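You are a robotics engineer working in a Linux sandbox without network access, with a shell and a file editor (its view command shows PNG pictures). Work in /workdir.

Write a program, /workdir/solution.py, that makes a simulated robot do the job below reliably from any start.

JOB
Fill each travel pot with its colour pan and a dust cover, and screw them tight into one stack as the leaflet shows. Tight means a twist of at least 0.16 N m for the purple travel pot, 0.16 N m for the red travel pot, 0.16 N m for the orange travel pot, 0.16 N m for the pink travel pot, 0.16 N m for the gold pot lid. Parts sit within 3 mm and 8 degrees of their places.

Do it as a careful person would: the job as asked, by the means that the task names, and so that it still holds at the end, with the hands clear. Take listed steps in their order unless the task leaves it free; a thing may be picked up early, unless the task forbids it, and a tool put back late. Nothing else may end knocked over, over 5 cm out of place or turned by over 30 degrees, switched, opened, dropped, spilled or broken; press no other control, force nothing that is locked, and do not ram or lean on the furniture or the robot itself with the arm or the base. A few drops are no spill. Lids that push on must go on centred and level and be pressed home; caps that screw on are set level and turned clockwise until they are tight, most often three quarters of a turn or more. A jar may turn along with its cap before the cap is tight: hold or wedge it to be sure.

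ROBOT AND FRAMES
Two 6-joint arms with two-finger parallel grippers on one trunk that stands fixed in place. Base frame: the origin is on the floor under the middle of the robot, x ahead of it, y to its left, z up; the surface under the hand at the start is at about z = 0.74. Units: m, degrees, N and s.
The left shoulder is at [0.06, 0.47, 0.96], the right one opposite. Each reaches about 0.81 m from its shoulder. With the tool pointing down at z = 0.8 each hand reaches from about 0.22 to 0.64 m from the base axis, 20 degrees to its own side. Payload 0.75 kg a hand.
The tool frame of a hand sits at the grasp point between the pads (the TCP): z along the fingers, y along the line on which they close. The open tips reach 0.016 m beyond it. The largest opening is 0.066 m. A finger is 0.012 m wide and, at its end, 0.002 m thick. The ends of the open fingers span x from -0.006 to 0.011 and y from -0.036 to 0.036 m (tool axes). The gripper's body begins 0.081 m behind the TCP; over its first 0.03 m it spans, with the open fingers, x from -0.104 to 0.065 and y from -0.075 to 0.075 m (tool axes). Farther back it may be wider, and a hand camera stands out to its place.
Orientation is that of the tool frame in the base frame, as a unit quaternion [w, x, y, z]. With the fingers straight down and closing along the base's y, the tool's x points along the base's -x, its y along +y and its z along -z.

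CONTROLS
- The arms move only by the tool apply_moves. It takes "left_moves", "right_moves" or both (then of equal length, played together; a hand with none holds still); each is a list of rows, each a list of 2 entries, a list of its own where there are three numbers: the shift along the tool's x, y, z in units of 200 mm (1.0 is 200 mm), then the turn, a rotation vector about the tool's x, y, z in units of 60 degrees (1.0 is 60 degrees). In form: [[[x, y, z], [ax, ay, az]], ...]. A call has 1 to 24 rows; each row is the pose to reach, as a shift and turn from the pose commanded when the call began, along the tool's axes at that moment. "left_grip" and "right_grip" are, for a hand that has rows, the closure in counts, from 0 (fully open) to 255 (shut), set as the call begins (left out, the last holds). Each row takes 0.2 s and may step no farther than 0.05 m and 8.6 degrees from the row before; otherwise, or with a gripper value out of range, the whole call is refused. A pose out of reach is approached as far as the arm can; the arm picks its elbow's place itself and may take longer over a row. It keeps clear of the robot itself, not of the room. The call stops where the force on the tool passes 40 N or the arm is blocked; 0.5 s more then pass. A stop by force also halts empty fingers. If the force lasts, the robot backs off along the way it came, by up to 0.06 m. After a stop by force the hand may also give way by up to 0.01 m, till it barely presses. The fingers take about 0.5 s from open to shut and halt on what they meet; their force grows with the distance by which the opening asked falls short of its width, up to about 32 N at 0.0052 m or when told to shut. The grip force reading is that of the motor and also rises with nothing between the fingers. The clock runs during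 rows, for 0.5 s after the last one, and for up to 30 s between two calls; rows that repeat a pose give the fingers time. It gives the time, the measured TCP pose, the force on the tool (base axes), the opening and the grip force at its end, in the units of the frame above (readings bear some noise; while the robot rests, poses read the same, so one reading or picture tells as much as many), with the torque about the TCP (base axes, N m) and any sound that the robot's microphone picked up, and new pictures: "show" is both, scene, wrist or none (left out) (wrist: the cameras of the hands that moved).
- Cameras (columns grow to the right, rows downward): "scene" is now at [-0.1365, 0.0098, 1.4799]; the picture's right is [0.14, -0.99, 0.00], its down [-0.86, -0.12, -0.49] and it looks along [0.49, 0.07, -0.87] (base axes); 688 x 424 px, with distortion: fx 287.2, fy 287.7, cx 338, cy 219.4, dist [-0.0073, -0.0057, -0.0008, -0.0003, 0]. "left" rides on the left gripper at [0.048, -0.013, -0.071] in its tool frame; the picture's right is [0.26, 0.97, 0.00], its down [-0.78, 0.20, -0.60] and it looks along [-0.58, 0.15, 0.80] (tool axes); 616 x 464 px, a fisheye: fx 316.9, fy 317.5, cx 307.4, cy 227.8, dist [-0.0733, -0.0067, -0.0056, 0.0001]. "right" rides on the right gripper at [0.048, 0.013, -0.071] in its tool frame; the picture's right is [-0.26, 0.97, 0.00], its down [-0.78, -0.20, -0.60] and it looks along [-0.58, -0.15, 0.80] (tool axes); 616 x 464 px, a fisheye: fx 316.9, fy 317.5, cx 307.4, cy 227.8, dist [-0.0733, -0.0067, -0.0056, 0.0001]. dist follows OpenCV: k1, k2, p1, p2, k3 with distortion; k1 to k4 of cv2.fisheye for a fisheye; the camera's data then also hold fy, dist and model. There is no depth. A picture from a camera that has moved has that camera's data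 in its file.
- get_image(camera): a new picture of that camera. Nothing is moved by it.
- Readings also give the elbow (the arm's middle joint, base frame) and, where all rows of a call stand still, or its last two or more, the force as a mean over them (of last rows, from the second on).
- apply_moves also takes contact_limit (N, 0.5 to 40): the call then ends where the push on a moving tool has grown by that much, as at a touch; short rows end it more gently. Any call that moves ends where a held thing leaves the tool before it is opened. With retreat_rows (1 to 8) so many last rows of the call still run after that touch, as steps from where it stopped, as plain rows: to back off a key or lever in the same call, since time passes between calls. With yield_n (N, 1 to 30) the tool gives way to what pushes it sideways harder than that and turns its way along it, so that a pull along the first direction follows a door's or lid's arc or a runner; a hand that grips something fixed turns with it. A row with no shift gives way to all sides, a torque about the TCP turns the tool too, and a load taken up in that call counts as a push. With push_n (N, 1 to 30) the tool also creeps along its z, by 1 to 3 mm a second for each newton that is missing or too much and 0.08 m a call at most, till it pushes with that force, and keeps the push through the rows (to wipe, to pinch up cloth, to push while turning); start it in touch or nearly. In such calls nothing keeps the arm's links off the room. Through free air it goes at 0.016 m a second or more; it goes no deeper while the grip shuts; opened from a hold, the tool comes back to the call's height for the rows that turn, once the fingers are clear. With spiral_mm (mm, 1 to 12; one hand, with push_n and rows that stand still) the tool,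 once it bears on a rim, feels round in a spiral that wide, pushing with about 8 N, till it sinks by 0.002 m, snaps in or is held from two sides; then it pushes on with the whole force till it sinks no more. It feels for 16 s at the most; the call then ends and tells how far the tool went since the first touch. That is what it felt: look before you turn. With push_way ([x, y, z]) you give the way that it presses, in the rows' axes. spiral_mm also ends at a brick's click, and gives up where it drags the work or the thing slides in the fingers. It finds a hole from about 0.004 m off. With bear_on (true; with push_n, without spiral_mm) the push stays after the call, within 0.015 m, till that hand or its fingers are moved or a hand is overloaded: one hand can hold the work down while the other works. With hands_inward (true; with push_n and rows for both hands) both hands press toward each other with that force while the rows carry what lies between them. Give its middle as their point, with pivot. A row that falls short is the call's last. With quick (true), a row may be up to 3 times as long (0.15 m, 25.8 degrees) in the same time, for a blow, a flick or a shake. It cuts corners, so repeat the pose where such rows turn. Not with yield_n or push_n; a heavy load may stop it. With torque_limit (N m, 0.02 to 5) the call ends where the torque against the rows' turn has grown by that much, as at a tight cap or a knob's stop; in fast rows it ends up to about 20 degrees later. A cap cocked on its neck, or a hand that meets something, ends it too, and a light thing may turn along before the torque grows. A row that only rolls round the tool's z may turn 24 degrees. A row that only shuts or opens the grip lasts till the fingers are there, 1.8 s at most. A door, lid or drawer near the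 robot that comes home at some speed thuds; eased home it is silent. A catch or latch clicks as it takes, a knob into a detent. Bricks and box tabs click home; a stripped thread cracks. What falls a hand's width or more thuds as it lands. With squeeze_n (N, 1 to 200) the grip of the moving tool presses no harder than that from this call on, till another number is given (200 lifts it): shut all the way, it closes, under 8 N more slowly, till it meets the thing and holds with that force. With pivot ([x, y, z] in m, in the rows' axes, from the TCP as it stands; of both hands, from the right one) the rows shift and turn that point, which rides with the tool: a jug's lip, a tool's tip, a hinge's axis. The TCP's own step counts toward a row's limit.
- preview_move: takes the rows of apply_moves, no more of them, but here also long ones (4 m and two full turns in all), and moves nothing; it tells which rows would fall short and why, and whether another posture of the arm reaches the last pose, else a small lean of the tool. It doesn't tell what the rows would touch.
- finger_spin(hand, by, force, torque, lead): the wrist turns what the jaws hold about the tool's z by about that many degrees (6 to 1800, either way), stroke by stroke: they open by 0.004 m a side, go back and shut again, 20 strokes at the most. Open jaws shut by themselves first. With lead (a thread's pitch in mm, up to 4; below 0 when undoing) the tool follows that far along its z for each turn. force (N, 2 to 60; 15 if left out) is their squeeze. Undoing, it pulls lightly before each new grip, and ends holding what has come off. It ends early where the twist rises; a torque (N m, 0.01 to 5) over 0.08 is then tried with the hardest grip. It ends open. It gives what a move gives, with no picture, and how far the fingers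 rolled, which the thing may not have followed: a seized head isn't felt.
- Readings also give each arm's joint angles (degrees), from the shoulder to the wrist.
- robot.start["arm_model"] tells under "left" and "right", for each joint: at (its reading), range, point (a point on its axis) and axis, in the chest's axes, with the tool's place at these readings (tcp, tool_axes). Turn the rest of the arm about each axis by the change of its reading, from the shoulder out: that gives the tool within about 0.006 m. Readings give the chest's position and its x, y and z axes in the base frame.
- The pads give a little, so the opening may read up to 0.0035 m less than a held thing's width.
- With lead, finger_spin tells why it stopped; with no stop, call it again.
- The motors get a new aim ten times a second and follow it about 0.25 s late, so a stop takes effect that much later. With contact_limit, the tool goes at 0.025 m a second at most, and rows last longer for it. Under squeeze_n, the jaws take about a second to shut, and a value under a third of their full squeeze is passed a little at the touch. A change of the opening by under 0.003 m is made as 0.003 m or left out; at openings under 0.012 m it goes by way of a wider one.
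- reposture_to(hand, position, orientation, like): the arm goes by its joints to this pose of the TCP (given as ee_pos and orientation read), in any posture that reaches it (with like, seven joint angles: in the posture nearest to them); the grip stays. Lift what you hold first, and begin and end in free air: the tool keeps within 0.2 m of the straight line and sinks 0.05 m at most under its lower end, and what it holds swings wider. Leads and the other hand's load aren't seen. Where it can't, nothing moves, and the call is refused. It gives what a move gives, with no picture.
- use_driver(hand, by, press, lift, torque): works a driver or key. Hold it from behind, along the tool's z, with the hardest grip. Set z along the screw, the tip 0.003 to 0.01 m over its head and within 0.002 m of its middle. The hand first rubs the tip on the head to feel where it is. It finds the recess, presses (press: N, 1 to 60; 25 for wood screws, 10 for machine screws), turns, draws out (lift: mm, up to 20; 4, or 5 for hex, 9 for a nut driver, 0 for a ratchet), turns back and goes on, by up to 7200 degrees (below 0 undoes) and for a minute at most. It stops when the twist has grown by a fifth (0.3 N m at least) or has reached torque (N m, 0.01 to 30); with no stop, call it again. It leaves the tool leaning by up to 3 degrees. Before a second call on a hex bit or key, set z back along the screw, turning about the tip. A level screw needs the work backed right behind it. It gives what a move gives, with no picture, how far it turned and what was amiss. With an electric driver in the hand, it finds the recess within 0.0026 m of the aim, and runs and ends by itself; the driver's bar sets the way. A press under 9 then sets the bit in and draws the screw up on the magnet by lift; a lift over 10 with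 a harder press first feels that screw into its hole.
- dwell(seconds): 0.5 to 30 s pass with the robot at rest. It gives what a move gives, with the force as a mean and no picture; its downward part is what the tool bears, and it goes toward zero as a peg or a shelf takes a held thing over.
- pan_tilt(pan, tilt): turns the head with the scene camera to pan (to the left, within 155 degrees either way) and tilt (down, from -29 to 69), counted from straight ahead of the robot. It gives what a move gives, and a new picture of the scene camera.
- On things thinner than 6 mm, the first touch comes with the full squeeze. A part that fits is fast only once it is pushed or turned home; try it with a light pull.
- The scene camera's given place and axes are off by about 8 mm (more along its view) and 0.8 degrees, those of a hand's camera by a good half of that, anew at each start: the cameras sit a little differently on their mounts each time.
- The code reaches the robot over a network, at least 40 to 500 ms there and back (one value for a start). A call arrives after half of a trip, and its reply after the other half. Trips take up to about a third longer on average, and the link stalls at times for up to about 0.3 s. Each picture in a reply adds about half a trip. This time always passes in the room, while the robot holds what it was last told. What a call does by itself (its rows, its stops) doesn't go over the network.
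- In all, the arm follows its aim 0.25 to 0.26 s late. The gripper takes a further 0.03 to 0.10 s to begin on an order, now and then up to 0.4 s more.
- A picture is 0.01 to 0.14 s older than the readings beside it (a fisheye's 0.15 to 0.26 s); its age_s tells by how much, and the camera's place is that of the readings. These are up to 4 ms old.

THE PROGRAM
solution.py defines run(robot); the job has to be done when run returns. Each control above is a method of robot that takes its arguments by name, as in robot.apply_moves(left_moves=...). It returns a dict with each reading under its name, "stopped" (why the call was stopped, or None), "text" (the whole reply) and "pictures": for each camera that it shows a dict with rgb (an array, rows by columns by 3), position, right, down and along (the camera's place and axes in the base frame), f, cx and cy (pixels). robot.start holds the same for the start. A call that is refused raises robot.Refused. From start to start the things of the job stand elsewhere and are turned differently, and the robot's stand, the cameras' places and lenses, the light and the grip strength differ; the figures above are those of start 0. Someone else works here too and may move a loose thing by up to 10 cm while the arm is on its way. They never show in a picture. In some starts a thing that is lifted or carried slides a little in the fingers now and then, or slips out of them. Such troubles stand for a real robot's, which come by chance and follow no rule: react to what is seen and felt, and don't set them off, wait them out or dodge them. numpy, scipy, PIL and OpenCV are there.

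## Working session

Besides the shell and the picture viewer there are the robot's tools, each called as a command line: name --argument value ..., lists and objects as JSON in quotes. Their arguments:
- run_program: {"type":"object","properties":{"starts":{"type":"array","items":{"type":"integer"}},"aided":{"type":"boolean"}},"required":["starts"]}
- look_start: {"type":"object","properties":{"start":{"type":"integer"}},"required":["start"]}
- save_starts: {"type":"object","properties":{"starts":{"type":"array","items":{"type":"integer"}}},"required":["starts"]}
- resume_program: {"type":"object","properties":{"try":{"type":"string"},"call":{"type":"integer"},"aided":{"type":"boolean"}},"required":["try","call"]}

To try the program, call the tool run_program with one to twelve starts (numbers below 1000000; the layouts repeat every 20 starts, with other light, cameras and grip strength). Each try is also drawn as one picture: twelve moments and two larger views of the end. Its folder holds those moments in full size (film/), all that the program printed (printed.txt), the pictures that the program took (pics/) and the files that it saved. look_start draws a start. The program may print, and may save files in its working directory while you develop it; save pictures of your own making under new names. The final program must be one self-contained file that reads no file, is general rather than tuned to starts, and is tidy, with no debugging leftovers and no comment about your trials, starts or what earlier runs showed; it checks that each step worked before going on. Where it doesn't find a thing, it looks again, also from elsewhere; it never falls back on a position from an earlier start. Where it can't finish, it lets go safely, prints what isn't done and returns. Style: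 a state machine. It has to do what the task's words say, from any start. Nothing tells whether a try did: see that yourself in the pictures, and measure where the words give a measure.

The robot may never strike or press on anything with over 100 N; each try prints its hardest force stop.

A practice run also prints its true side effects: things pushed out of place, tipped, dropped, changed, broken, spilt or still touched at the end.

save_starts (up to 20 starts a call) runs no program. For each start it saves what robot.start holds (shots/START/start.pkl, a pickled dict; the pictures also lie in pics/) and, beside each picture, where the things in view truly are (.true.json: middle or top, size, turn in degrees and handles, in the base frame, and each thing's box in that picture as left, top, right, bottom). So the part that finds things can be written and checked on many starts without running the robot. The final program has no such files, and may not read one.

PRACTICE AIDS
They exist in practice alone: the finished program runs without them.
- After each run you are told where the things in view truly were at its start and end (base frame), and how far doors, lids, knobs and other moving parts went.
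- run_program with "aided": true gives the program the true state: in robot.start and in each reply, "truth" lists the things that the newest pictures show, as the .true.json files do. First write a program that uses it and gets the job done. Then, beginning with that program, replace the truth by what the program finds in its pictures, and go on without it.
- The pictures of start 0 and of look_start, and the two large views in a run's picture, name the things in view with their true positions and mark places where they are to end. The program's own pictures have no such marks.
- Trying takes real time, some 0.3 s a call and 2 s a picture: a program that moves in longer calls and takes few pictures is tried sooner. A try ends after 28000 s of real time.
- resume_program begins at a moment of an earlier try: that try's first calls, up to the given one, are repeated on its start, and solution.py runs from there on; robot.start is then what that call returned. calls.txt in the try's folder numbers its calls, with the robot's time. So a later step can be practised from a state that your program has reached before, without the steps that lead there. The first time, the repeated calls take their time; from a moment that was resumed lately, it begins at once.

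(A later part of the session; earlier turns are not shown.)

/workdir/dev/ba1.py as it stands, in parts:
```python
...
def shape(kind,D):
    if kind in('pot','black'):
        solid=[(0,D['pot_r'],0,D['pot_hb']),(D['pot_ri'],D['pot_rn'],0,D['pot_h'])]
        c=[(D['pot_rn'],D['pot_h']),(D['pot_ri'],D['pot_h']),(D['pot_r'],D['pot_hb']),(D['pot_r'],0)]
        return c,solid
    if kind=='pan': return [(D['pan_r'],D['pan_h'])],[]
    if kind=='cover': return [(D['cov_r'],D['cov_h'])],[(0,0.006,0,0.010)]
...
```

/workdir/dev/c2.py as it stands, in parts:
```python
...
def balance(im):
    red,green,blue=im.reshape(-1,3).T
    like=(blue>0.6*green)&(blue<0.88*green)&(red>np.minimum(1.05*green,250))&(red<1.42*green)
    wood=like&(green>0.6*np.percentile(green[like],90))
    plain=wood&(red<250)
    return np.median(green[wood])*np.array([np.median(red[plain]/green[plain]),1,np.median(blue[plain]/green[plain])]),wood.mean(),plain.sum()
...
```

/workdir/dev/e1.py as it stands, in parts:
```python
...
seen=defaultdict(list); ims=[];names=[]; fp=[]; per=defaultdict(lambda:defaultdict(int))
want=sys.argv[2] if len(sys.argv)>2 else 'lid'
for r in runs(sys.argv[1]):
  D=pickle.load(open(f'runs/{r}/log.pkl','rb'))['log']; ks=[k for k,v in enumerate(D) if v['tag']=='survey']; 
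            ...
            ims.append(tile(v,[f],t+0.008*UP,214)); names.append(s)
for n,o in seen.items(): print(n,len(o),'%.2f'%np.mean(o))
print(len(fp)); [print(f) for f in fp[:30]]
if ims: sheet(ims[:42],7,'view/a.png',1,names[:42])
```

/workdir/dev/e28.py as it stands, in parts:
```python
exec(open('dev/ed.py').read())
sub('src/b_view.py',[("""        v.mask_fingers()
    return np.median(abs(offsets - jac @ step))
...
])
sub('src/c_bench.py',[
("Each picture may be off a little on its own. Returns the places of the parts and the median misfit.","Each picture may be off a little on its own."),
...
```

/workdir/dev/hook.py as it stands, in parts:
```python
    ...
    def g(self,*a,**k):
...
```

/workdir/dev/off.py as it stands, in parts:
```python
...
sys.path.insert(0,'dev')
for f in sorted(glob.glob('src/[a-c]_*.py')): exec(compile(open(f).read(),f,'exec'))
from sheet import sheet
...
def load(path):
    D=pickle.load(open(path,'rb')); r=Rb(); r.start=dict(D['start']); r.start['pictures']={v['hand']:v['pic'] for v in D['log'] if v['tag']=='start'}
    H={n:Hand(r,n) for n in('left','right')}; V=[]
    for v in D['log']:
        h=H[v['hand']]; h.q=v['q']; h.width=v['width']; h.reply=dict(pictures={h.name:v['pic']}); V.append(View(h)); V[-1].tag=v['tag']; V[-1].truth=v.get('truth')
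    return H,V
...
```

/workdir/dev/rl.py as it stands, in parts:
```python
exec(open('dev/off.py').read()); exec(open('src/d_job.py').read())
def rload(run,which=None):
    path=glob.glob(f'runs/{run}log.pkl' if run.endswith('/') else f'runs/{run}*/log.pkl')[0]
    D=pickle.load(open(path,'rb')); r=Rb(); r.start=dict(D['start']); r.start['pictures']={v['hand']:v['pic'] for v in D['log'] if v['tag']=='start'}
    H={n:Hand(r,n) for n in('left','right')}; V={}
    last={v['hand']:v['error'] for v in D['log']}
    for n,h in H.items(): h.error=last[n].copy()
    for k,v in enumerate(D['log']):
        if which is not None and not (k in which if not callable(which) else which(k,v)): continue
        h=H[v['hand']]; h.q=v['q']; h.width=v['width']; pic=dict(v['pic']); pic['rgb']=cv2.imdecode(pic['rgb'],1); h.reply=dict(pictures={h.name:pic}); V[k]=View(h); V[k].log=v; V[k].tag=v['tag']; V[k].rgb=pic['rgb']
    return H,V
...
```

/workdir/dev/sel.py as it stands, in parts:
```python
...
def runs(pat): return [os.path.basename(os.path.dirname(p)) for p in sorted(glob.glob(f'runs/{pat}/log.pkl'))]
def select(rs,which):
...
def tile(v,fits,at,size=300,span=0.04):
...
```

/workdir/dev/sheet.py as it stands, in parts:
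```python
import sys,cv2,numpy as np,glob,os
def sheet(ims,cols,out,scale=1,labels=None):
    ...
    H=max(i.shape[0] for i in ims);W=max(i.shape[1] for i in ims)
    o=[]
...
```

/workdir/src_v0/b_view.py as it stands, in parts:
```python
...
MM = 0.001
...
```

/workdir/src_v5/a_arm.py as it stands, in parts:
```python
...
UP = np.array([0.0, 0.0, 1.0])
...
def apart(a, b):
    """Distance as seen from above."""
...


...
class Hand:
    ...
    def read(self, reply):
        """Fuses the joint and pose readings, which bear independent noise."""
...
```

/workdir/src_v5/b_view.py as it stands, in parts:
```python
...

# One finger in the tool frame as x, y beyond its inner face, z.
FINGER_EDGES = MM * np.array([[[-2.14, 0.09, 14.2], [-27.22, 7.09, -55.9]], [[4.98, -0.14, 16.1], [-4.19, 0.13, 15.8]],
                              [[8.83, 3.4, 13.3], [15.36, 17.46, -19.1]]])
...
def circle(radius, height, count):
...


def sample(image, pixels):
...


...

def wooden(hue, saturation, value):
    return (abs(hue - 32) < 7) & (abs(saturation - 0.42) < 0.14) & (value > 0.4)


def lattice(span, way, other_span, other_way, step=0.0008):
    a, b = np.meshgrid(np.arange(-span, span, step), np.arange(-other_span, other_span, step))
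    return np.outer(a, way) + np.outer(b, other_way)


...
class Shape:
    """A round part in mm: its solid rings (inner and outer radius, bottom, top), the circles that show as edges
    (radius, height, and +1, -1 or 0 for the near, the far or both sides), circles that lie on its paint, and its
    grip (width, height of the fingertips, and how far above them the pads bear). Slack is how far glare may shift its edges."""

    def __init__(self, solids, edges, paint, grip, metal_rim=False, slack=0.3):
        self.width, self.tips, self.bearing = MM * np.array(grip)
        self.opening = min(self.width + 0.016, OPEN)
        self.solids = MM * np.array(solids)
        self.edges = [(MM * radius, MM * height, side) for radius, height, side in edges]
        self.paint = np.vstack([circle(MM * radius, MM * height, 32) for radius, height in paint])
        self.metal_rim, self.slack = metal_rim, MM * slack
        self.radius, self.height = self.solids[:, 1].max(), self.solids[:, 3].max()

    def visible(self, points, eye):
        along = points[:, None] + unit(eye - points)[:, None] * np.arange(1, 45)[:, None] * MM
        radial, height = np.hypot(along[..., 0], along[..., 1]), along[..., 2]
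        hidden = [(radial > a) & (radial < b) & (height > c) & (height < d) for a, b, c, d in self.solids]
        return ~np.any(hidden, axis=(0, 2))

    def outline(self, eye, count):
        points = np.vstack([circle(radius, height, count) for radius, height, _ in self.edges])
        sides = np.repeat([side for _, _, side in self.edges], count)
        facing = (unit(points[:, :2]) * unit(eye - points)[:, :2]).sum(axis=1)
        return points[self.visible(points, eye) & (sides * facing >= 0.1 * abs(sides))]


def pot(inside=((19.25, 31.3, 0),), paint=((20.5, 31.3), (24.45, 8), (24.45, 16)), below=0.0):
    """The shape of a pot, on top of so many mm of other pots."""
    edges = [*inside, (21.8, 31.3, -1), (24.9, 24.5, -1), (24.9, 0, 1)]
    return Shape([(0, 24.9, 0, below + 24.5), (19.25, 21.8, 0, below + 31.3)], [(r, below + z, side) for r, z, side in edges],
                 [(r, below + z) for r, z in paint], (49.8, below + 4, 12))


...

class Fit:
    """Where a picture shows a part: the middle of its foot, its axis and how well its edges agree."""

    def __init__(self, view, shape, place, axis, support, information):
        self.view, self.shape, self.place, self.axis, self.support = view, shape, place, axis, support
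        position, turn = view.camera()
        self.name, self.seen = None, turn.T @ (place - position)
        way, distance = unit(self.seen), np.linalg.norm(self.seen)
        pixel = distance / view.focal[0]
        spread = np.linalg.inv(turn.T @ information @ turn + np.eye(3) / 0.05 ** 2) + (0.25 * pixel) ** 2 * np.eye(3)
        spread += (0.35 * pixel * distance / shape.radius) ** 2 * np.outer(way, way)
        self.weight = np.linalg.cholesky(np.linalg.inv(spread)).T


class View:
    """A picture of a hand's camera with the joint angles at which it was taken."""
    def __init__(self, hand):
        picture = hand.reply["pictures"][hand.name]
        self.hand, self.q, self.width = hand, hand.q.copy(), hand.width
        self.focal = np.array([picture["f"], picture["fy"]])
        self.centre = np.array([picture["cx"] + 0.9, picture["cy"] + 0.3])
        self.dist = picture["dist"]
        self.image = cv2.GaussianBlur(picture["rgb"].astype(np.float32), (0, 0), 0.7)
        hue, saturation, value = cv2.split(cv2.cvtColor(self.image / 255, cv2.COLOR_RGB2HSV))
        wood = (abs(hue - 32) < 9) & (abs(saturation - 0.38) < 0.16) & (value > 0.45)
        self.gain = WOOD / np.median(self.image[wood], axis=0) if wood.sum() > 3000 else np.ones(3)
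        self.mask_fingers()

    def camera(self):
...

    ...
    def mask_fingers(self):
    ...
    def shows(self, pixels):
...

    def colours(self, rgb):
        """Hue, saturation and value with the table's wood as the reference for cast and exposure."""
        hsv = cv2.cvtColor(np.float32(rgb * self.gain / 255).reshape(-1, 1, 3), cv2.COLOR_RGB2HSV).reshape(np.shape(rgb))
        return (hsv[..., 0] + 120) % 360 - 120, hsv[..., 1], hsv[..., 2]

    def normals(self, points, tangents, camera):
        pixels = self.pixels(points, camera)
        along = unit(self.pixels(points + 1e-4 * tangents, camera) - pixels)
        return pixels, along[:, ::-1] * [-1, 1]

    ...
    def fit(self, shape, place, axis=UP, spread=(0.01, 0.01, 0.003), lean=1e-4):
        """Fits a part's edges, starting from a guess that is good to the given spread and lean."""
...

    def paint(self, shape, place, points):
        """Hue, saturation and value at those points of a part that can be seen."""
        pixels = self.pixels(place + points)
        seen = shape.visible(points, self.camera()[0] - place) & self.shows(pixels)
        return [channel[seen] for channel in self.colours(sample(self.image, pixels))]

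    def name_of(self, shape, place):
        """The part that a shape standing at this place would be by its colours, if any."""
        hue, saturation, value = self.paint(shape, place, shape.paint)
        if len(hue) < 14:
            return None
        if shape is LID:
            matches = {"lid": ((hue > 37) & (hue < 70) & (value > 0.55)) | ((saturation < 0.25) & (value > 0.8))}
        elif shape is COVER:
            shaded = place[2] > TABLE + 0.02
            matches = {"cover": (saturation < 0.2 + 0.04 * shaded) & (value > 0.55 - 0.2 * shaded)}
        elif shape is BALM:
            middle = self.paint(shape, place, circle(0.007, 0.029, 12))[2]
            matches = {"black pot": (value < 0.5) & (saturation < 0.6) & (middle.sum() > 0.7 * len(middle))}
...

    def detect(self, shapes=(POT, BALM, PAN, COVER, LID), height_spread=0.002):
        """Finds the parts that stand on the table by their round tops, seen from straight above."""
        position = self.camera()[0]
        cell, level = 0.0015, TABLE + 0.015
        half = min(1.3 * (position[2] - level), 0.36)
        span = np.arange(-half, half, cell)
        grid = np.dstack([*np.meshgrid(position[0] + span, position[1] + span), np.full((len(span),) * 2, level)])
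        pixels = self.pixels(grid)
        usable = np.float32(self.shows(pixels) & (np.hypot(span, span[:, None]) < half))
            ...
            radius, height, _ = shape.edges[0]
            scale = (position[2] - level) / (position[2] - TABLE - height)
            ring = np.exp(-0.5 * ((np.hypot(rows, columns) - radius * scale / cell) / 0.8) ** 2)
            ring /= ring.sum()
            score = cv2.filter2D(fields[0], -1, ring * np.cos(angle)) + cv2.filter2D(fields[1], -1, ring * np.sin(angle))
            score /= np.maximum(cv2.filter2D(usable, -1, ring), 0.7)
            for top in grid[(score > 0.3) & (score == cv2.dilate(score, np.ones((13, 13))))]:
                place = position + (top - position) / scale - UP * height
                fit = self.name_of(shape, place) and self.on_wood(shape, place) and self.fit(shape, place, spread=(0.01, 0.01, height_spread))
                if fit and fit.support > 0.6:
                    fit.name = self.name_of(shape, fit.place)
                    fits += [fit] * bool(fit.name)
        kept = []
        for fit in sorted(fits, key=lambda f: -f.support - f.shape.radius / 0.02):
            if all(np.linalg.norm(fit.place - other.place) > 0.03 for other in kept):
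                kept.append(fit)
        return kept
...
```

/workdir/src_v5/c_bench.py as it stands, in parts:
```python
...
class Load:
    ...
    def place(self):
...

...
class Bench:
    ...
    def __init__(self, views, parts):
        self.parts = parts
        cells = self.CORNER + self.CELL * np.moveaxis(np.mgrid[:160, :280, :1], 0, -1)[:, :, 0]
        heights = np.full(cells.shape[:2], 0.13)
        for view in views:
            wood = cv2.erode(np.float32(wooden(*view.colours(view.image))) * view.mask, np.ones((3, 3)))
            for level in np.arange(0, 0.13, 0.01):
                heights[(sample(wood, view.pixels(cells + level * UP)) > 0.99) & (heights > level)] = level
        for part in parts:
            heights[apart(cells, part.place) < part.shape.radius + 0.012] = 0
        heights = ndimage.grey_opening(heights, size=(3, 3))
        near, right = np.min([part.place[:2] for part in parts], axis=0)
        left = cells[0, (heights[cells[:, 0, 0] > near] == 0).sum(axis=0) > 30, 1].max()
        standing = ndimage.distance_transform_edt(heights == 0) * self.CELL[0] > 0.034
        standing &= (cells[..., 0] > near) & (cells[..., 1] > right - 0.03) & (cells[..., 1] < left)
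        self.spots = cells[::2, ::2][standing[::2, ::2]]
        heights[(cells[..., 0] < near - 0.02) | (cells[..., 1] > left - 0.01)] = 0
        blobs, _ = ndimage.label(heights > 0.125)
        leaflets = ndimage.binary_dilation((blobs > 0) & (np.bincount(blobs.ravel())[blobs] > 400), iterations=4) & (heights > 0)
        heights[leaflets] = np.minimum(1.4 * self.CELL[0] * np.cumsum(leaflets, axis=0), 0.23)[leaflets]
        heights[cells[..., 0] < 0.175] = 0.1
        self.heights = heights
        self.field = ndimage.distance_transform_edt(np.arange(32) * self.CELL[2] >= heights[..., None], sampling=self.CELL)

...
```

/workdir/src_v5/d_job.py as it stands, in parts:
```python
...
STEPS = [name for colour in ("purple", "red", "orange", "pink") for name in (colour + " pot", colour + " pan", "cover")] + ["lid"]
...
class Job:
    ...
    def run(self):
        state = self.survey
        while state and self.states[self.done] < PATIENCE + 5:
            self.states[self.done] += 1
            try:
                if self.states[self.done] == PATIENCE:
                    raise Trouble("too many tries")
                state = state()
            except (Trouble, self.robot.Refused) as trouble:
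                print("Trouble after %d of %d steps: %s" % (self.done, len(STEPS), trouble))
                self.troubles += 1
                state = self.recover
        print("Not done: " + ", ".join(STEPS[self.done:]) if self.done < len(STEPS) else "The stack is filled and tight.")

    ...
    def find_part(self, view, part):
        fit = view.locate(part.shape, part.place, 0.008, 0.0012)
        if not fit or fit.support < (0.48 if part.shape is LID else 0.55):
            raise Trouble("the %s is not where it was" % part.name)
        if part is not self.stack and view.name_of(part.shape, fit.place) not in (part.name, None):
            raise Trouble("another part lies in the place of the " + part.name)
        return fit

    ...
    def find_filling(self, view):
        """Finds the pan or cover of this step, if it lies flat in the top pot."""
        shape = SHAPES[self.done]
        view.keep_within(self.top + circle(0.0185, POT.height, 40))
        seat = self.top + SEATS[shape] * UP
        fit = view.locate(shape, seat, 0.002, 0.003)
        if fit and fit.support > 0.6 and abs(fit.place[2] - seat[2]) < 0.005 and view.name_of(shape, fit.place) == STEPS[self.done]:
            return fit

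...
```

```bash
cd /workdir && cat dev/ed.py && cat > /tmp/e.py <<'EOF'
import sys; sys.path.insert(0,'dev')
import re
p='src/b_view.py'; s=open(p).read()
def sub(a,b,c=1):
    global s
    assert s.count(a)==c,(a,s.count(a)); s=s.replace(a,b)
def cut(a,b,new=''):
    global s
    i=s.index(a); j=s.index(b,i); s=s[:i]+new+s[j:]
cut('HUES = ','\n# One finger','''# Colours in a light in which the table's wood has its usual one; those of the pots are of their inner walls.
WOOD, WHITE, CREAM, BLACK = (200, 160, 115), (268, 256, 244), (262, 240, 191), (43, 37, 33)
POT_COLOURS = {"purple pot": (55, 20, 68), "red pot": (99, 7, 10), "orange pot": (138, 51, 6), "pink pot": (146, 67, 84)}
PAN_COLOURS = {"purple pan": (135, 75, 144), "red pan": (195, 60, 62), "orange pan": (255, 120, 62), "pink pan": (262, 148, 178)}
LID_COLOURS = {"lid": [(229, 196, 113), CREAM, WHITE]}
LIGHT, GLARE = np.mgrid[-0.4:0.5:0.06, -10:100:10].reshape(2, -1, 1)
''')
cut('def wooden(','def lattice','''def balance(image):
    """The gain that gives the table's wood its usual colour; its red may be burnt out."""
    red, green, blue = np.vstack([image[::4, ::4].reshape(-1, 3), WOOD]).T
    wood = (blue > 0.6 * green) & (blue < 0.88 * green) & (red > np.minimum(1.05 * green, 250)) & (red < 1.42 * green)
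    wood &= green > 0.6 * np.percentile(green[wood], 90)
    cast = np.median((np.array([red, green, blue]) / (green + 0.01))[:, wood & (red < 250)], axis=1)
    return WOOD / cast / np.median(green[wood])


''')
sub('''circles that lie on its paint, and its
    grip (width, height of the fingertips, and how far above them the pads bear). Slack is how far glare may shift its edges."""

    def __init__(self, solids, edges, paint, grip, metal_rim=False, slack=0.3):
''','''circles that lie on its paint, its
    colours by name ("" for those of look-alikes), and its grip (width, height of the fingertips, and how far above
    them the pads bear). Slack is how far glare may shift its edges."""

    def __init__(self, solids, edges, paint, colours, grip, metal_rim=False, slack=0.3):
''')
sub('self.metal_rim, self.slack = metal_rim, MM * slack','self.colours, self.metal_rim, self.slack = colours, metal_rim, MM * slack')
cut('def pot(','\n\nclass Fit','''def pot(inside=((19.25, 31.3, 0),), paint=((19.2, 26), (19.2, 23.5)), colours=POT_COLOURS, below=0.0):
    """The shape of a pot, on top of so many mm of other pots."""
    edges = [*inside, (21.8, 31.3, -1), (24.9, 24.5, -1), (24.9, 0, 1)]
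    return Shape([(0, 24.9, 0, below + SHOULDER_TOP), (19.25, 21.8, 0, below + 31.3)], [(r, below + z, side) for r, z, side in edges],
                 [(r, below + z) for r, z in paint], {**colours, "": WOOD}, (49.8, below + 4, 12))


POT = pot()
BALM = pot([(19.0, 26.5, -1), (19.25, 31.3, 1)], [(21.8, 28), (23, 24.6), (24.45, 16)], {"black pot": BLACK})
SHOULDER = Shape([(0, 24.9, 0, 24.5)], [(24.9, 24.5, 0)], [(23, 24.6)], {}, (49.8, 4, 12))
PAN = Shape([(0, 18, 0, 10.5)], [(17.6, 10.5, 0)], [(14, 10.5)], {**PAN_COLOURS, "": WHITE}, (36, 5, 4), metal_rim=True)
COVER = Shape([(0, 18.55, 0, 1), (0, 6, 0, 10)], [(18.55, 1, 0)], [(15, 1)], {"cover": WHITE, "": [*PAN_COLOURS.values()]}, (11, 3.5, 4))
LID = Shape([(0, 25, 0, 11), (0, 23, 0, 13)], [(24.5, 12.3, -1), (23.1, 13, 1), (24.9, 0, 1)], [(21, 13), (10, 13)],
            {**LID_COLOURS, "": WOOD}, (50, 3, 6), slack=0.6)
''')
sub('SHOULDER_TOP','24.5')
sub('paint=((19.2, 26), (19.2, 23.5))','paint=((19.2, 26), (19.2, 25))')
cut('        hue, saturation, value = cv2.split','        self.mask_fingers()','        self.gain = balance(self.image)\n')
cut('    def colours(self','    def normals','''    def wooden(self, rgb):
        red, green, blue = np.moveaxis(rgb * self.gain, -1, 0)
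        red = np.maximum(red, 1.25 * green * (rgb[..., 0] > 245))
        return (red > 100) & (abs(blue - 0.58 * red) < 0.14 * red) & (abs(green - 0.53 * red - 0.47 * blue) < 0.12 * (red - blue))

    def misfit(self, rgb, colours, shade=1.0):
        """How far most of the samples are from the nearest of the colours, in more or less light and glare, perhaps burnt out."""
        looks = np.clip(shade * np.reshape(colours, (-1, 1, 3)) * np.exp(LIGHT) + GLARE, 0, 255 * self.gain)
        squares = (((rgb * self.gain)[:, None, None] - looks) ** 2).sum(axis=3) + ((20 * LIGHT) ** 2 + (0.2 * GLARE) ** 2)[:, 0]
        return np.percentile(np.sqrt(squares.min(axis=(1, 2))), 70) if len(rgb) >= 10 else np.inf

''')
cut('    def paint(self','    def detect','''    def paint(self, shape, place, points):
        """The colours at those points of a part that can be seen."""
        pixels = self.pixels(place + points)
        return sample(self.image, pixels)[shape.visible(points, self.camera()[0] - place) & self.shows(pixels)]

    def name_of(self, shape, place, shade=1.0):
        """The part that a shape standing at this place clearly is by its colours, or else ""."""
        if shape is BALM and self.misfit(self.paint(shape, place, circle(0.007, 0.029, 32)), CREAM) > 24:
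            return ""
        rgb = self.paint(shape, place, shape.paint)
        (best, name), (second, _) = sorted((self.misfit(rgb, colours, shade), name) for name, colours in shape.colours.items())[:2]
        return name if best < min(24, second - 1.5) else ""

    def on_wood(self, shape, place):
        around = self.wooden(self.paint(shape, place, circle(shape.radius + 0.006, 0, 32)))
        return len(around) >= 8 and around.mean() >= 0.4

''')
sub('clearly is by its colours, or else "".','clearly is by its colours, if any.')
sub('fit = self.name_of(shape, place) and self.on_wood(shape, place) and','fit = self.on_wood(shape, place) and self.name_of(shape, place) and')
sub('self.name, self.seen = None,','self.name, self.seen = "",')
open(p,'w').write(s)
p='src/c_bench.py'; s=open(p).read()
sub('wooden(*view.colours(view.image))','view.wooden(view.image)')
open(p,'w').write(s)
p='src/d_job.py'; s=open(p).read()
sub('(part.name, None)','(part.name, "")')
sub('''        if fit and fit.support > 0.6 and abs(fit.place[2] - seat[2]) < 0.005 and view.name_of(shape, fit.place) == STEPS[self.done]:
''','''        if (fit and fit.support > 0.6 and abs(fit.place[2] - seat[2]) < 0.005
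                and view.name_of(shape, fit.place, shade=0.68) == STEPS[self.done]):
''')
open(p,'w').write(s)
EOF
python3 /tmp/e.py && sed -i "s/sorted(glob.glob('src\/\[a-c\]_\*.py'))/sorted(glob.glob(__import__('os').environ.get('SRC','src')+'\/[a-c]_*.py'))/" dev/off.py && sed -i "s/exec(open('src\/d_job.py').read())/exec(open(__import__('os').environ.get('SRC','src')+'\/d_job.py').read())/" dev/rl.py && head -3 dev/off.py && head -1 dev/rl.py && python3 dev/rl.py show 028_start202/ 2 3 4 5 6 7
```

```text
def sub(p,pairs):
    s=open(p).read()
    for a,b in pairs:
        assert s.count(a)==1,(p,a,s.count(a))
        s=s.replace(a,b)
    open(p,'w').write(s)
def cut(p,a,b,new):
    s=open(p).read(); i=s.index(a); j=s.index(b,i); open(p,'w').write(s[:i]+new+s[j:])
import pickle,sys,time,glob
sys.path.insert(0,'dev')
for f in sorted(glob.glob(__import__('os').environ.get('SRC','src')+'/[a-c]_*.py')): exec(compile(open(f).read(),f,'exec'))
exec(open('dev/off.py').read()); exec(open(__import__('os').environ.get('SRC','src')+'/d_job.py').read())
```

View /workdir/view/a.png

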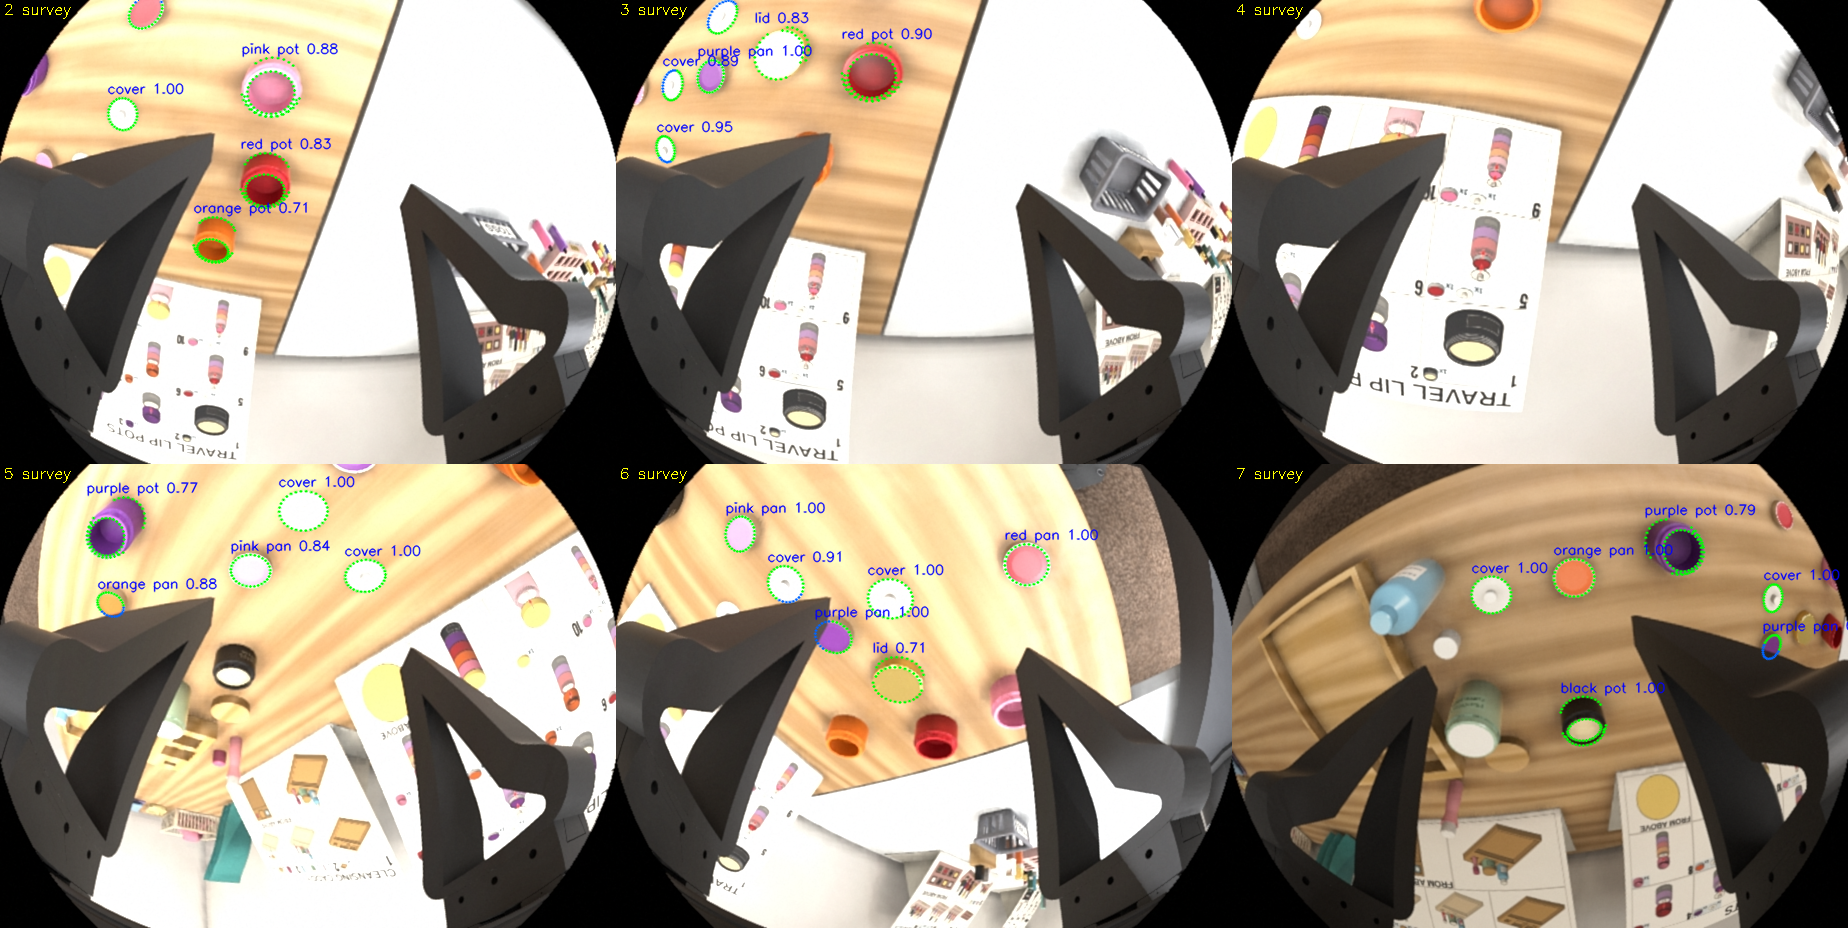

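```bash
cd /workdir && python3 - <<'EOF'
s=open('dev/rl.py').read()
s=s.replace("pic['rgb']=cv2.imdecode(pic['rgb'],1);","pic['rgb']=expose(cv2.imdecode(pic['rgb'],1),run+h.name,D,h.name);")
s=s.replace("def rload(","""import os,zlib
_EX={}
def expose(im,key,D,hand):
    level=float(os.environ.get('LEVEL',0))
    if not level: return im
    if key not in _EX:
        ims=[cv2.imdecode(v['pic']['rgb'],1) for v in D['log'] if v['hand']==hand and v['tag']=='survey'][:5]
        a=np.float32(np.vstack([i[::4,::4].reshape(-1,3) for i in ims])); r,g,b=a.T
        m=(b>0.6*g)&(b<0.88*g)&(r>1.05*g)&(r<1.42*g); m&=g>0.6*np.percentile(g[m],90)
        rg=np.random.default_rng(zlib.crc32(key.encode()))
        _EX[key]=level*np.array([rg.uniform(1.12,1.32),1,rg.uniform(.68,.82)])/np.median(a[m],0)
    return np.uint8(np.clip(im*_EX[key]+np.random.default_rng(0).normal(0,1.5,im.shape),0,255))
def rload(""",1)
open('dev/rl.py','w').write(s)
s=open('dev/e1.py').read()
s=s.replace("for r in runs(sys.argv[1]):","t0=time.time()\nfor r in [r for p in sys.argv[1].split(',') for r in runs(p) if r!='028_start202']:")
s=s.replace("for n,o in seen.items(): print(n,len(o),'%.2f'%np.mean(o))","print(' | '.join('%s %d %.2f'%(n,len(o),np.mean(o)) for n,o in sorted(seen.items())),'time %.0f'%(time.time()-t0))")
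s=s.replace("fp[:30]","fp[:14]").replace("'view/a.png'","os.environ.get('OUT','view/a.png')")
open('dev/e1.py','w').write(s)
EOF
(SRC=src_v5 OUT=view/b.png python3 dev/e1.py '023*,024*' lid > /tmp/old.txt 2>&1 &) ; python3 dev/e1.py '023*,024*' '' > /tmp/new.txt 2>&1; sleep 5; cat /tmp/old.txt /tmp/new.txt
```

```text
Traceback (most recent call last):
  File "/workdir/dev/e1.py", line 10, in <module>
    F=v.detect(); eye=v.camera()[0]
  File "src/b_view.py", line 283, in detect
    fit = self.on_wood(shape, place) and self.name_of(shape, place) and self.fit(shape, place, spread=(0.01, 0.01, height_spread))
                                                                        ~~~~~~~~^^^^^^^^^^^^^^^^^^^^^^^^^^^^^^^^^^^^^^^^^^^^^^^^^^
  File "src/b_view.py", line 196, in fit
    offsets, strengths = self.edges(pixels, normals, reach, shape.metal_rim)
                         ~~~~~~~~~~^^^^^^^^^^^^^^^^^^^^^^^^^^^^^^^^^^^^^^^^^
  File "src/b_view.py", line 170, in edges
    lines = sample(self.image, pixels[:, None] + normals[:, None] * steps[:, None])
  File "src/b_view.py", line 25, in sample
    return cv2.remap(image, pixels.astype(np.float32), None, cv2.INTER_LINEAR)
           ~~~~~~~~~^^^^^^^^^^^^^^^^^^^^^^^^^^^^^^^^^^^^^^^^^^^^^^^^^^^^^^^^^^
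cv2.error: OpenCV(4.12.0) /io/opencv/modules/imgproc/src/imgwarp.cpp:1703: error: (-215:Assertion failed) !_map1.empty() in function 'remap'
```

```bash
cd /workdir && cat > /tmp/t.py <<'EOF'
exec(open('dev/sel.py').read())
_f=View.fit
def fit(self,shape,place,*a,**k):
    try: return _f(self,shape,place,*a,**k)
    except cv2.error:
        import traceback; tb=sys.exc_info()[2].tb_next; L=tb.tb_frame.f_locals
        print(self.id,[n for n in('POT','PAN','LID','COVER','BALM') if globals()[n] is shape],place,self.camera()[0],L['state'],L['reach'],self.name_of(shape,place))
View.fit=fit
for r in runs('023*')[:4]:
    for v in select([r],lambda k,v:v['tag']=='survey'): v.detect()
EOF
python3 /tmp/t.py; cat /tmp/old.txt
```

```text
black pot 61 1.00 | cover 382 1.00 | lid 138 0.98 | orange pan 69 0.77 | orange pot 86 0.97 | pink pan 96 0.99 | pink pot 83 0.98 | purple pan 67 1.00 | purple pot 51 0.94 | red pan 83 1.00 | red pot 65 0.97 time 116
17
('23_10:128', 'cover', array([ 0.7, -0.6,  0.7]), np.float64(0.61), [])
('24_0:41', 'purple pot', array([ 0.5, -0.1,  0.7]), np.float64(0.67), ['black pot', 'purple pan', 'cover', 'purple pot'])
('24_0:43', 'purple pot', array([ 0.5, -0.1,  0.7]), np.float64(0.71), ['black pot', 'purple pan', 'cover', 'purple pot'])
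('24_0:137', 'purple pot', array([ 0.5, -0.1,  0.7]), np.float64(0.61), ['black pot', 'purple pan', 'cover', 'purple pot'])
('24_0:138', 'red pan', array([ 0.4, -0.1,  0.7]), np.float64(0.61), ['red pot'])
('24_1:6', 'purple pan', array([ 0.5, -0.1,  0.7]), np.float64(0.61), ['purple pot'])
('24_1:8', 'purple pan', array([ 0.5, -0.3,  0.7]), np.float64(1.0), ['pink pan'])
('24_16:44', 'red pot', array([0.5, 0.2, 0.7]), np.float64(0.9), ['pink pot'])
('24_16:48', 'red pot', array([0.5, 0.2, 0.7]), np.float64(0.79), ['pink pot'])
('24_16:250', 'cover', array([ 0.7, -0.5,  0.7]), np.float64(0.65), [])
('24_18:28', 'purple pot', array([0.4, 0.1, 0.7]), np.float64(0.75), ['black pot', 'purple pan', 'cover', 'purple pot'])
('24_18:29', 'purple pot', array([0.3, 0.1, 0.7]), np.float64(0.7), ['black pot', 'purple pan', 'cover', 'purple pot'])
('24_18:32', 'purple pot', array([0.3, 0.1, 0.7]), np.float64(0.64), ['black pot', 'purple pan', 'cover', 'purple pot'])
('24_18:220', 'purple pot', array([0.4, 0.1, 0.7]), np.float64(0.65), ['black pot', 'purple pan', 'cover', 'purple pot'])
```

```bash
cd /workdir && sed -i "s/runs('023\*')\[:4\]/runs('023*')[4:]+runs('024*')/" /tmp/t.py && sed -i "s/lambda k,v:v\['tag'\]=='survey'/lambda k,v:v['tag']=='survey' or (v['tag']=='search' and k%4==0)/" /tmp/t.py && python3 /tmp/t.py
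```

```text
24_19:8 ['LID'] [ 0.4 -0.2  0.7] [ 0.4 -0.2  1. ] [0. 0. 0. 0. 0.] 3 lid
```

```bash
cd /workdir && python3 - <<'EOF'
exec(open('dev/ed.py').read())
sub('src/b_view.py',[("(sides * facing >= 0.1 * abs(sides))","(sides * facing >= np.choose(sides + 1, (0.03, 0, 0.1)))")])
sub('src/d_job.py',[("except (Trouble, self.robot.Refused) as trouble:","except (Trouble, self.robot.Refused, ValueError, cv2.error) as trouble:")])
EOF
(LEVEL=210 OUT=view/b.png python3 dev/e1.py '023*,024*' '' > /tmp/hi.txt 2>&1 &) ; python3 dev/e1.py '023*,024*' '' > /tmp/new.txt 2>&1; sleep 25; cat /tmp/new.txt /tmp/hi.txt
```

```text
black pot 61 1.00 | cover 382 0.99 | lid 138 0.95 | orange pan 69 0.77 | orange pot 86 0.97 | pink pan 96 1.00 | pink pot 83 1.00 | purple pan 67 1.00 | purple pot 51 0.98 | red pan 83 0.96 | red pot 65 0.95 time 149
9
('23_10:128', 'cover', array([ 0.7, -0.6,  0.7]), np.float64(0.61), [])
('23_15:47', 'lid', array([0.7, 0.1, 0.7]), np.float64(0.68), [])
('24_16:250', 'cover', array([ 0.7, -0.5,  0.7]), np.float64(0.65), [])
('24_18:6', 'lid', array([ 0.6, -0.1,  0.7]), np.float64(0.79), [])
('24_18:34', 'lid', array([ 0.7, -0.2,  0.7]), np.float64(0.61), [])
('24_3:8', 'purple pot', array([ 0.4, -0.2,  0.7]), np.float64(0.6), ['purple pot'])
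('24_3:21', 'lid', array([ 0.5, -0.1,  0.7]), np.float64(0.68), ['black pot'])
('24_3:196', 'cover', array([0.7, 0.6, 0.7]), np.float64(0.7), [])
('24_9:6', 'lid', array([0.5, 0.1, 0.7]), np.float64(0.7), ['black pot'])
black pot 61 0.98 | cover 382 0.95 | lid 138 0.96 | orange pan 69 0.93 | orange pot 86 0.97 | pink pan 96 0.95 | pink pot 83 0.98 | purple pan 67 1.00 | purple pot 51 0.96 | red pan 83 0.96 | red pot 65 0.97 time 172
32
('23_10:128', 'cover', array([ 0.7, -0.6,  0.7]), np.float64(0.64), [])
('23_12:9', 'cover', array([ 0.7, -0.4,  0.7]), np.float64(0.64), [])
('23_13:8', 'lid', array([ 0.5, -0.5,  0.7]), np.float64(0.63), [])
('23_13:153', 'lid', array([ 0.5, -0.5,  0.7]), np.float64(0.61), [])
('23_13:164', 'cover', array([ 0.7, -0.6,  0.7]), np.float64(0.64), [])
('23_15:183', 'orange pan', array([ 0.6, -0.5,  0.7]), np.float64(0.61), [])
('24_0:43', 'pink pot', array([ 0.5, -0.1,  0.7]), np.float64(0.7), ['black pot', 'purple pan', 'cover', 'purple pot'])
('24_0:46', 'pink pot', array([0.5, 0.1, 0.7]), np.float64(0.6), [])
('24_0:135', 'orange pot', array([ 0.3, -0.1,  0.7]), np.float64(0.62), ['orange pan'])
('24_0:136', 'pink pot', array([0.5, 0.1, 0.7]), np.float64(0.6), [])
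('24_1:8', 'black pot', array([ 0.5, -0.5,  0.7]), np.float64(0.61), [])
('24_1:10', 'pink pan', array([0.3, 0.1, 0.7]), np.float64(1.0), ['red pan'])
('24_16:247', 'lid', array([0.5, 0.1, 0.7]), np.float64(0.77), ['pink pot'])
('24_16:250', 'cover', array([ 0.7, -0.5,  0.7]), np.float64(0.7), [])
```

View /workdir/view/a.png

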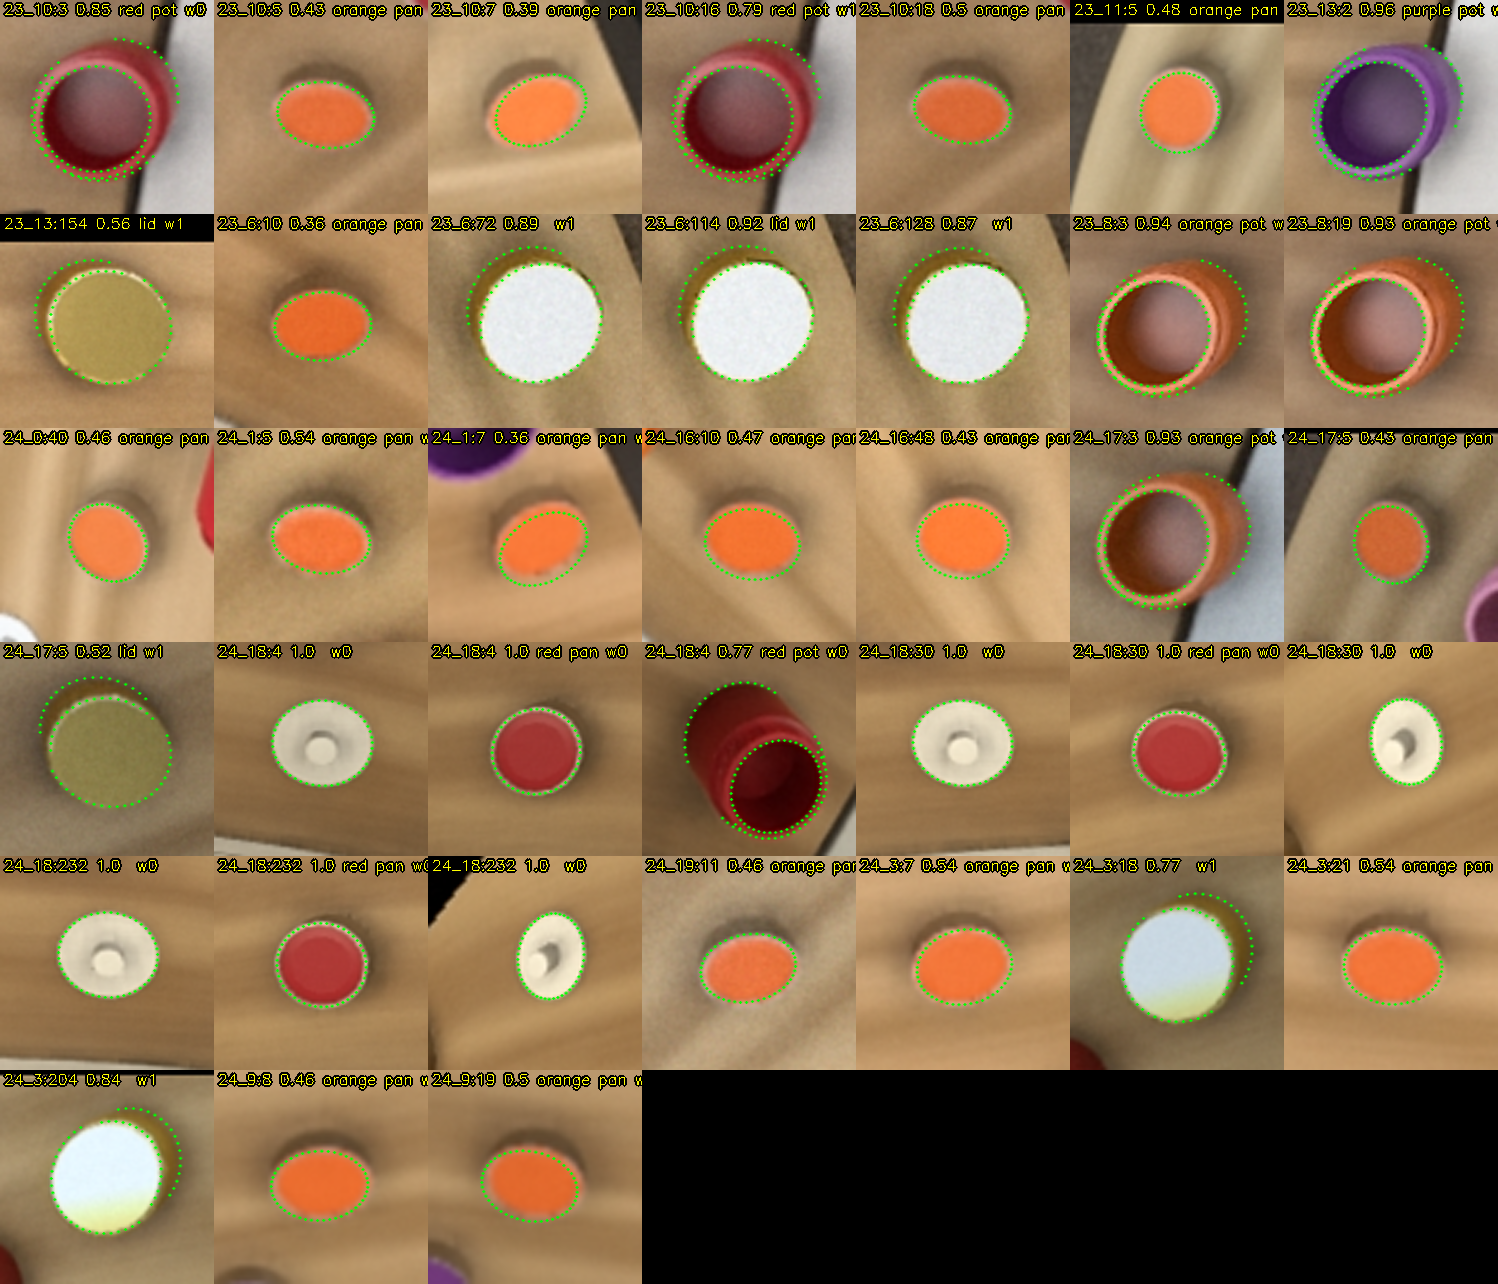

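```bash
cd /workdir && cat > dev/fp.py <<'EOF'
exec(open('dev/sel.py').read())
ims=[];names=[]
for a in sys.argv[1:]:
    r,k=a.split(':'); r='0'+r.split('_')[0]+'_start'+r.split('_')[1]
    for v in select([r],{int(k)}):
        for f in v.detect():
            if not any(n==f.name and apart(t,f.place)<0.008 for n,t,_ in v.T):
                rgb=v.paint(f.shape,f.place,f.shape.paint)
                ims.append(tile(v,[f],f.place+0.008*UP,250,0.06)); names.append(f'{v.id} {f.name} {f.support:.2f}')
                print(names[-1],np.median(rgb*v.gain,0),{n:round(v.misfit(rgb,c)) for n,c in f.shape.colours.items()})
sheet(ims,6,'view/c.png',1,names)
EOF
python3 dev/fp.py 23_10:128 23_15:47 24_16:250 24_18:6 24_18:34 24_3:8 24_3:21 24_3:196 24_9:6
```

```text
23_10:128 cover 0.61 [219.7 205.7 188.8] {'cover': 13, '': 46}
23_15:47 lid 0.68 [248.  234.2 216.1] {'lid': 9, '': 37}
24_16:250 cover 0.65 [221.7 207.  193.6] {'cover': 9, '': 47}
24_18:6 lid 0.79 [207.1 160.8 104.8] {'lid': 15, '': 17}
24_18:34 lid 0.61 [240.2 225.7 214.8] {'lid': 11, '': 41}
24_3:8 purple pot 0.60 [79.3 51.2 87.5] {'purple pot': 11, 'red pot': 50, 'orange pot': 71, 'pink pot': 37, '': 72}
24_3:21 lid 0.68 [226.8 209.7 166.4] {'lid': 9, '': 20}
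24_3:196 cover 0.70 [191.5 183.7 177.6] {'cover': 11, '': 47}
24_9:6 lid 0.70 [223.8 201.9 159.2] {'lid': 10, '': 18}
```

View /workdir/view/c.png

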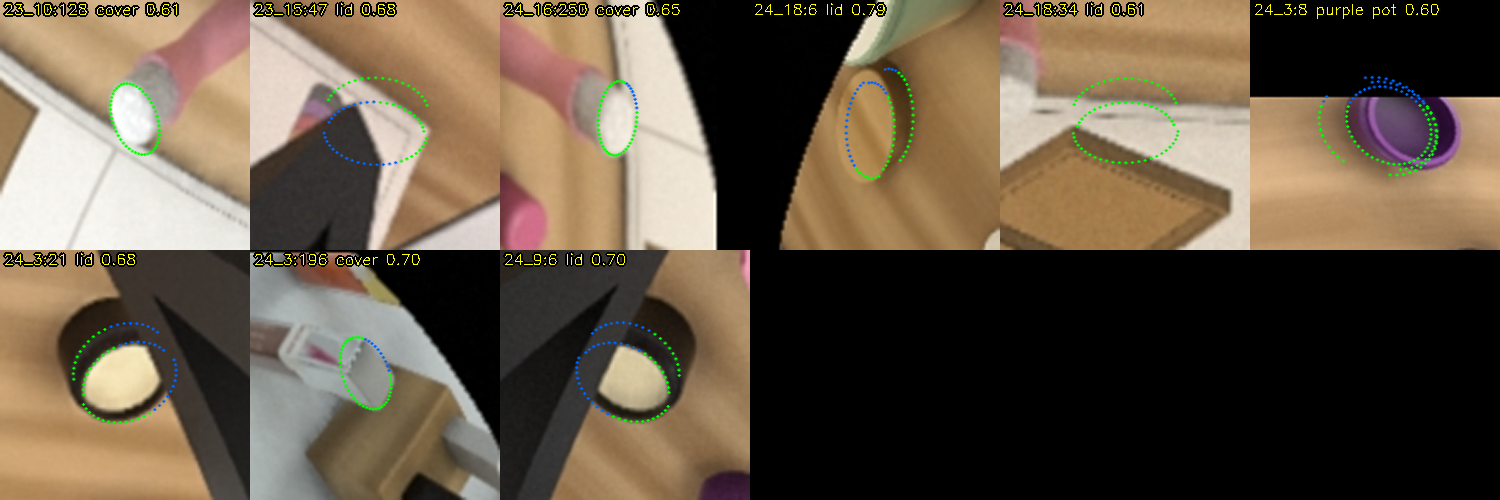

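```bash
cd /workdir && cat > dev/c4.py <<'EOF'
exec(open('dev/off.py').read())
R=pickle.load(open('dev/col0.pkl','rb'))+pickle.load(open('dev/col1.pkl','rb'))
def bal(image,q,d):
    red, green, blue = np.vstack([image.reshape(-1, 3), WOOD]).T+0.01
    wood = (blue > 0.6 * green) & (blue < 0.88 * green) & (red > np.minimum(1.05 * green, 250)) & (red < 1.42 * green)
    wood &= blue < (np.percentile((blue/green)[wood],q)+d)*green
    wood &= green > 0.6 * np.percentile(green[wood], 90)
    cast = np.median((np.array([red, green, blue]) / green)[:, wood & (red < 250)], axis=1)
    return WOOD / cast / np.median(green[wood])
for q,d in((50,1),(25,0.07),(15,0.08),(10,0.1)):
    e=[]
    for r in R:
        if r['tag']=='inspect': continue
        g=bal(np.float32(r['small']),q,d)
        w=[np.nanmedian(np.float32(S[-1]),0) for n,S,_,_ in r['items'] if n=='cover' and np.isfinite(S[-1,:,0]).sum()>10]
        if w: m=np.median(w,0)*g; e.append([m[1],m[0]/m[1],m[2]/m[1]])
    print(q,d,np.percentile(e,[0,0.5,5,50,95,99.5,100],axis=0).T)
L=[]
for r in R:
    g=bal(np.float32(r['small']),15,.08)
    for n,S,sup,d in r['items']:
        if n=='lid':
            s=np.float32(S[:2]).reshape(-1,3); s=s[np.isfinite(s[:,0])]
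            if len(s)>10: L.append(np.r_[np.median(s,0)*g,np.median(s,0).max()>=250,np.std(s[:,2]*g[2])])
L=np.array(L); L=L[np.argsort(L[:,2])]
print(L[np.r_[0:240:20,240:len(L):3]].round().astype(int).tolist())
EOF
python3 dev/c4.py
```

```text
50 1 [[100.3  116.17 143.44 160.3  179.01 190.95 194.21]
 [  1.17   1.21   1.22   1.25   1.28   1.52   1.56]
 [  0.52   0.54   0.69   0.72   0.75   0.78   0.78]]
25 0.07 [[130.88 135.31 144.66 160.84 179.52 193.07 199.48]
 [  1.17   1.21   1.22   1.25   1.28   1.3    1.32]
 [  0.67   0.68   0.7    0.72   0.75   0.78   0.79]]
15 0.08 [[130.88 135.31 145.   161.08 179.89 194.21 199.48]
 [  1.17   1.21   1.22   1.25   1.28   1.3    1.32]
 [  0.67   0.68   0.7    0.72   0.75   0.78   0.79]]
10 0.1 [[130.88 135.05 144.6  160.69 179.5  193.05 197.83]
 [  1.17   1.21   1.22   1.25   1.28   1.3    1.32]
 [  0.67   0.68   0.7    0.72   0.75   0.78   0.78]]
[[143, 119, 64, 0, 31], [167, 141, 77, 0, 3], [175, 147, 79, 0, 1], [181, 152, 84, 0, 8], [183, 156, 88, 0, 14], [195, 166, 93, 0, 6], [215, 182, 101, 0, 4], [227, 192, 106, 0, 3], [224, 190, 109, 0, 18], [240, 208, 116, 0, 4], [246, 214, 124, 0, 37], [250, 221, 135, 0, 27], [274, 245, 151, 0, 25], [286, 255, 153, 0, 78], [247, 231, 157, 1, 45], [303, 267, 160, 0, 75], [259, 251, 164, 1, 46], [300, 271, 167, 0, 65], [272, 253, 172, 1, 51], [247, 237, 175, 0, 32], [247, 237, 180, 0, 32], [297, 278, 185, 0, 72], [333, 303, 190, 0, 52], [273, 269, 194, 1, 65], [277, 264, 197, 0, 48], [279, 265, 201, 0, 47], [243, 227, 209, 1, 23], [249, 241, 212, 1, 28], [264, 255, 213, 0, 28], [266, 257, 219, 0, 29], [266, 257, 221, 0, 28], [283, 271, 229, 1, 34], [267, 247, 231, 1, 6], [283, 271, 232, 1, 32], [297, 291, 236, 1, 24], [258, 250, 244, 1, 24], [272, 277, 252, 1, 29], [297, 278, 258, 1, 33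], [305, 285, 262, 1, 12], [299, 291, 269, 1, 26], [280, 272, 270, 1, 26], [279, 273, 272, 0, 16], [312, 298, 275, 0, 41], [284, 290, 279, 1, 36], [288, 288, 285, 1, 33], [298, 292, 292, 0, 11], [271, 290, 305, 1, 24], [319, 323, 328, 0, 10]]
```

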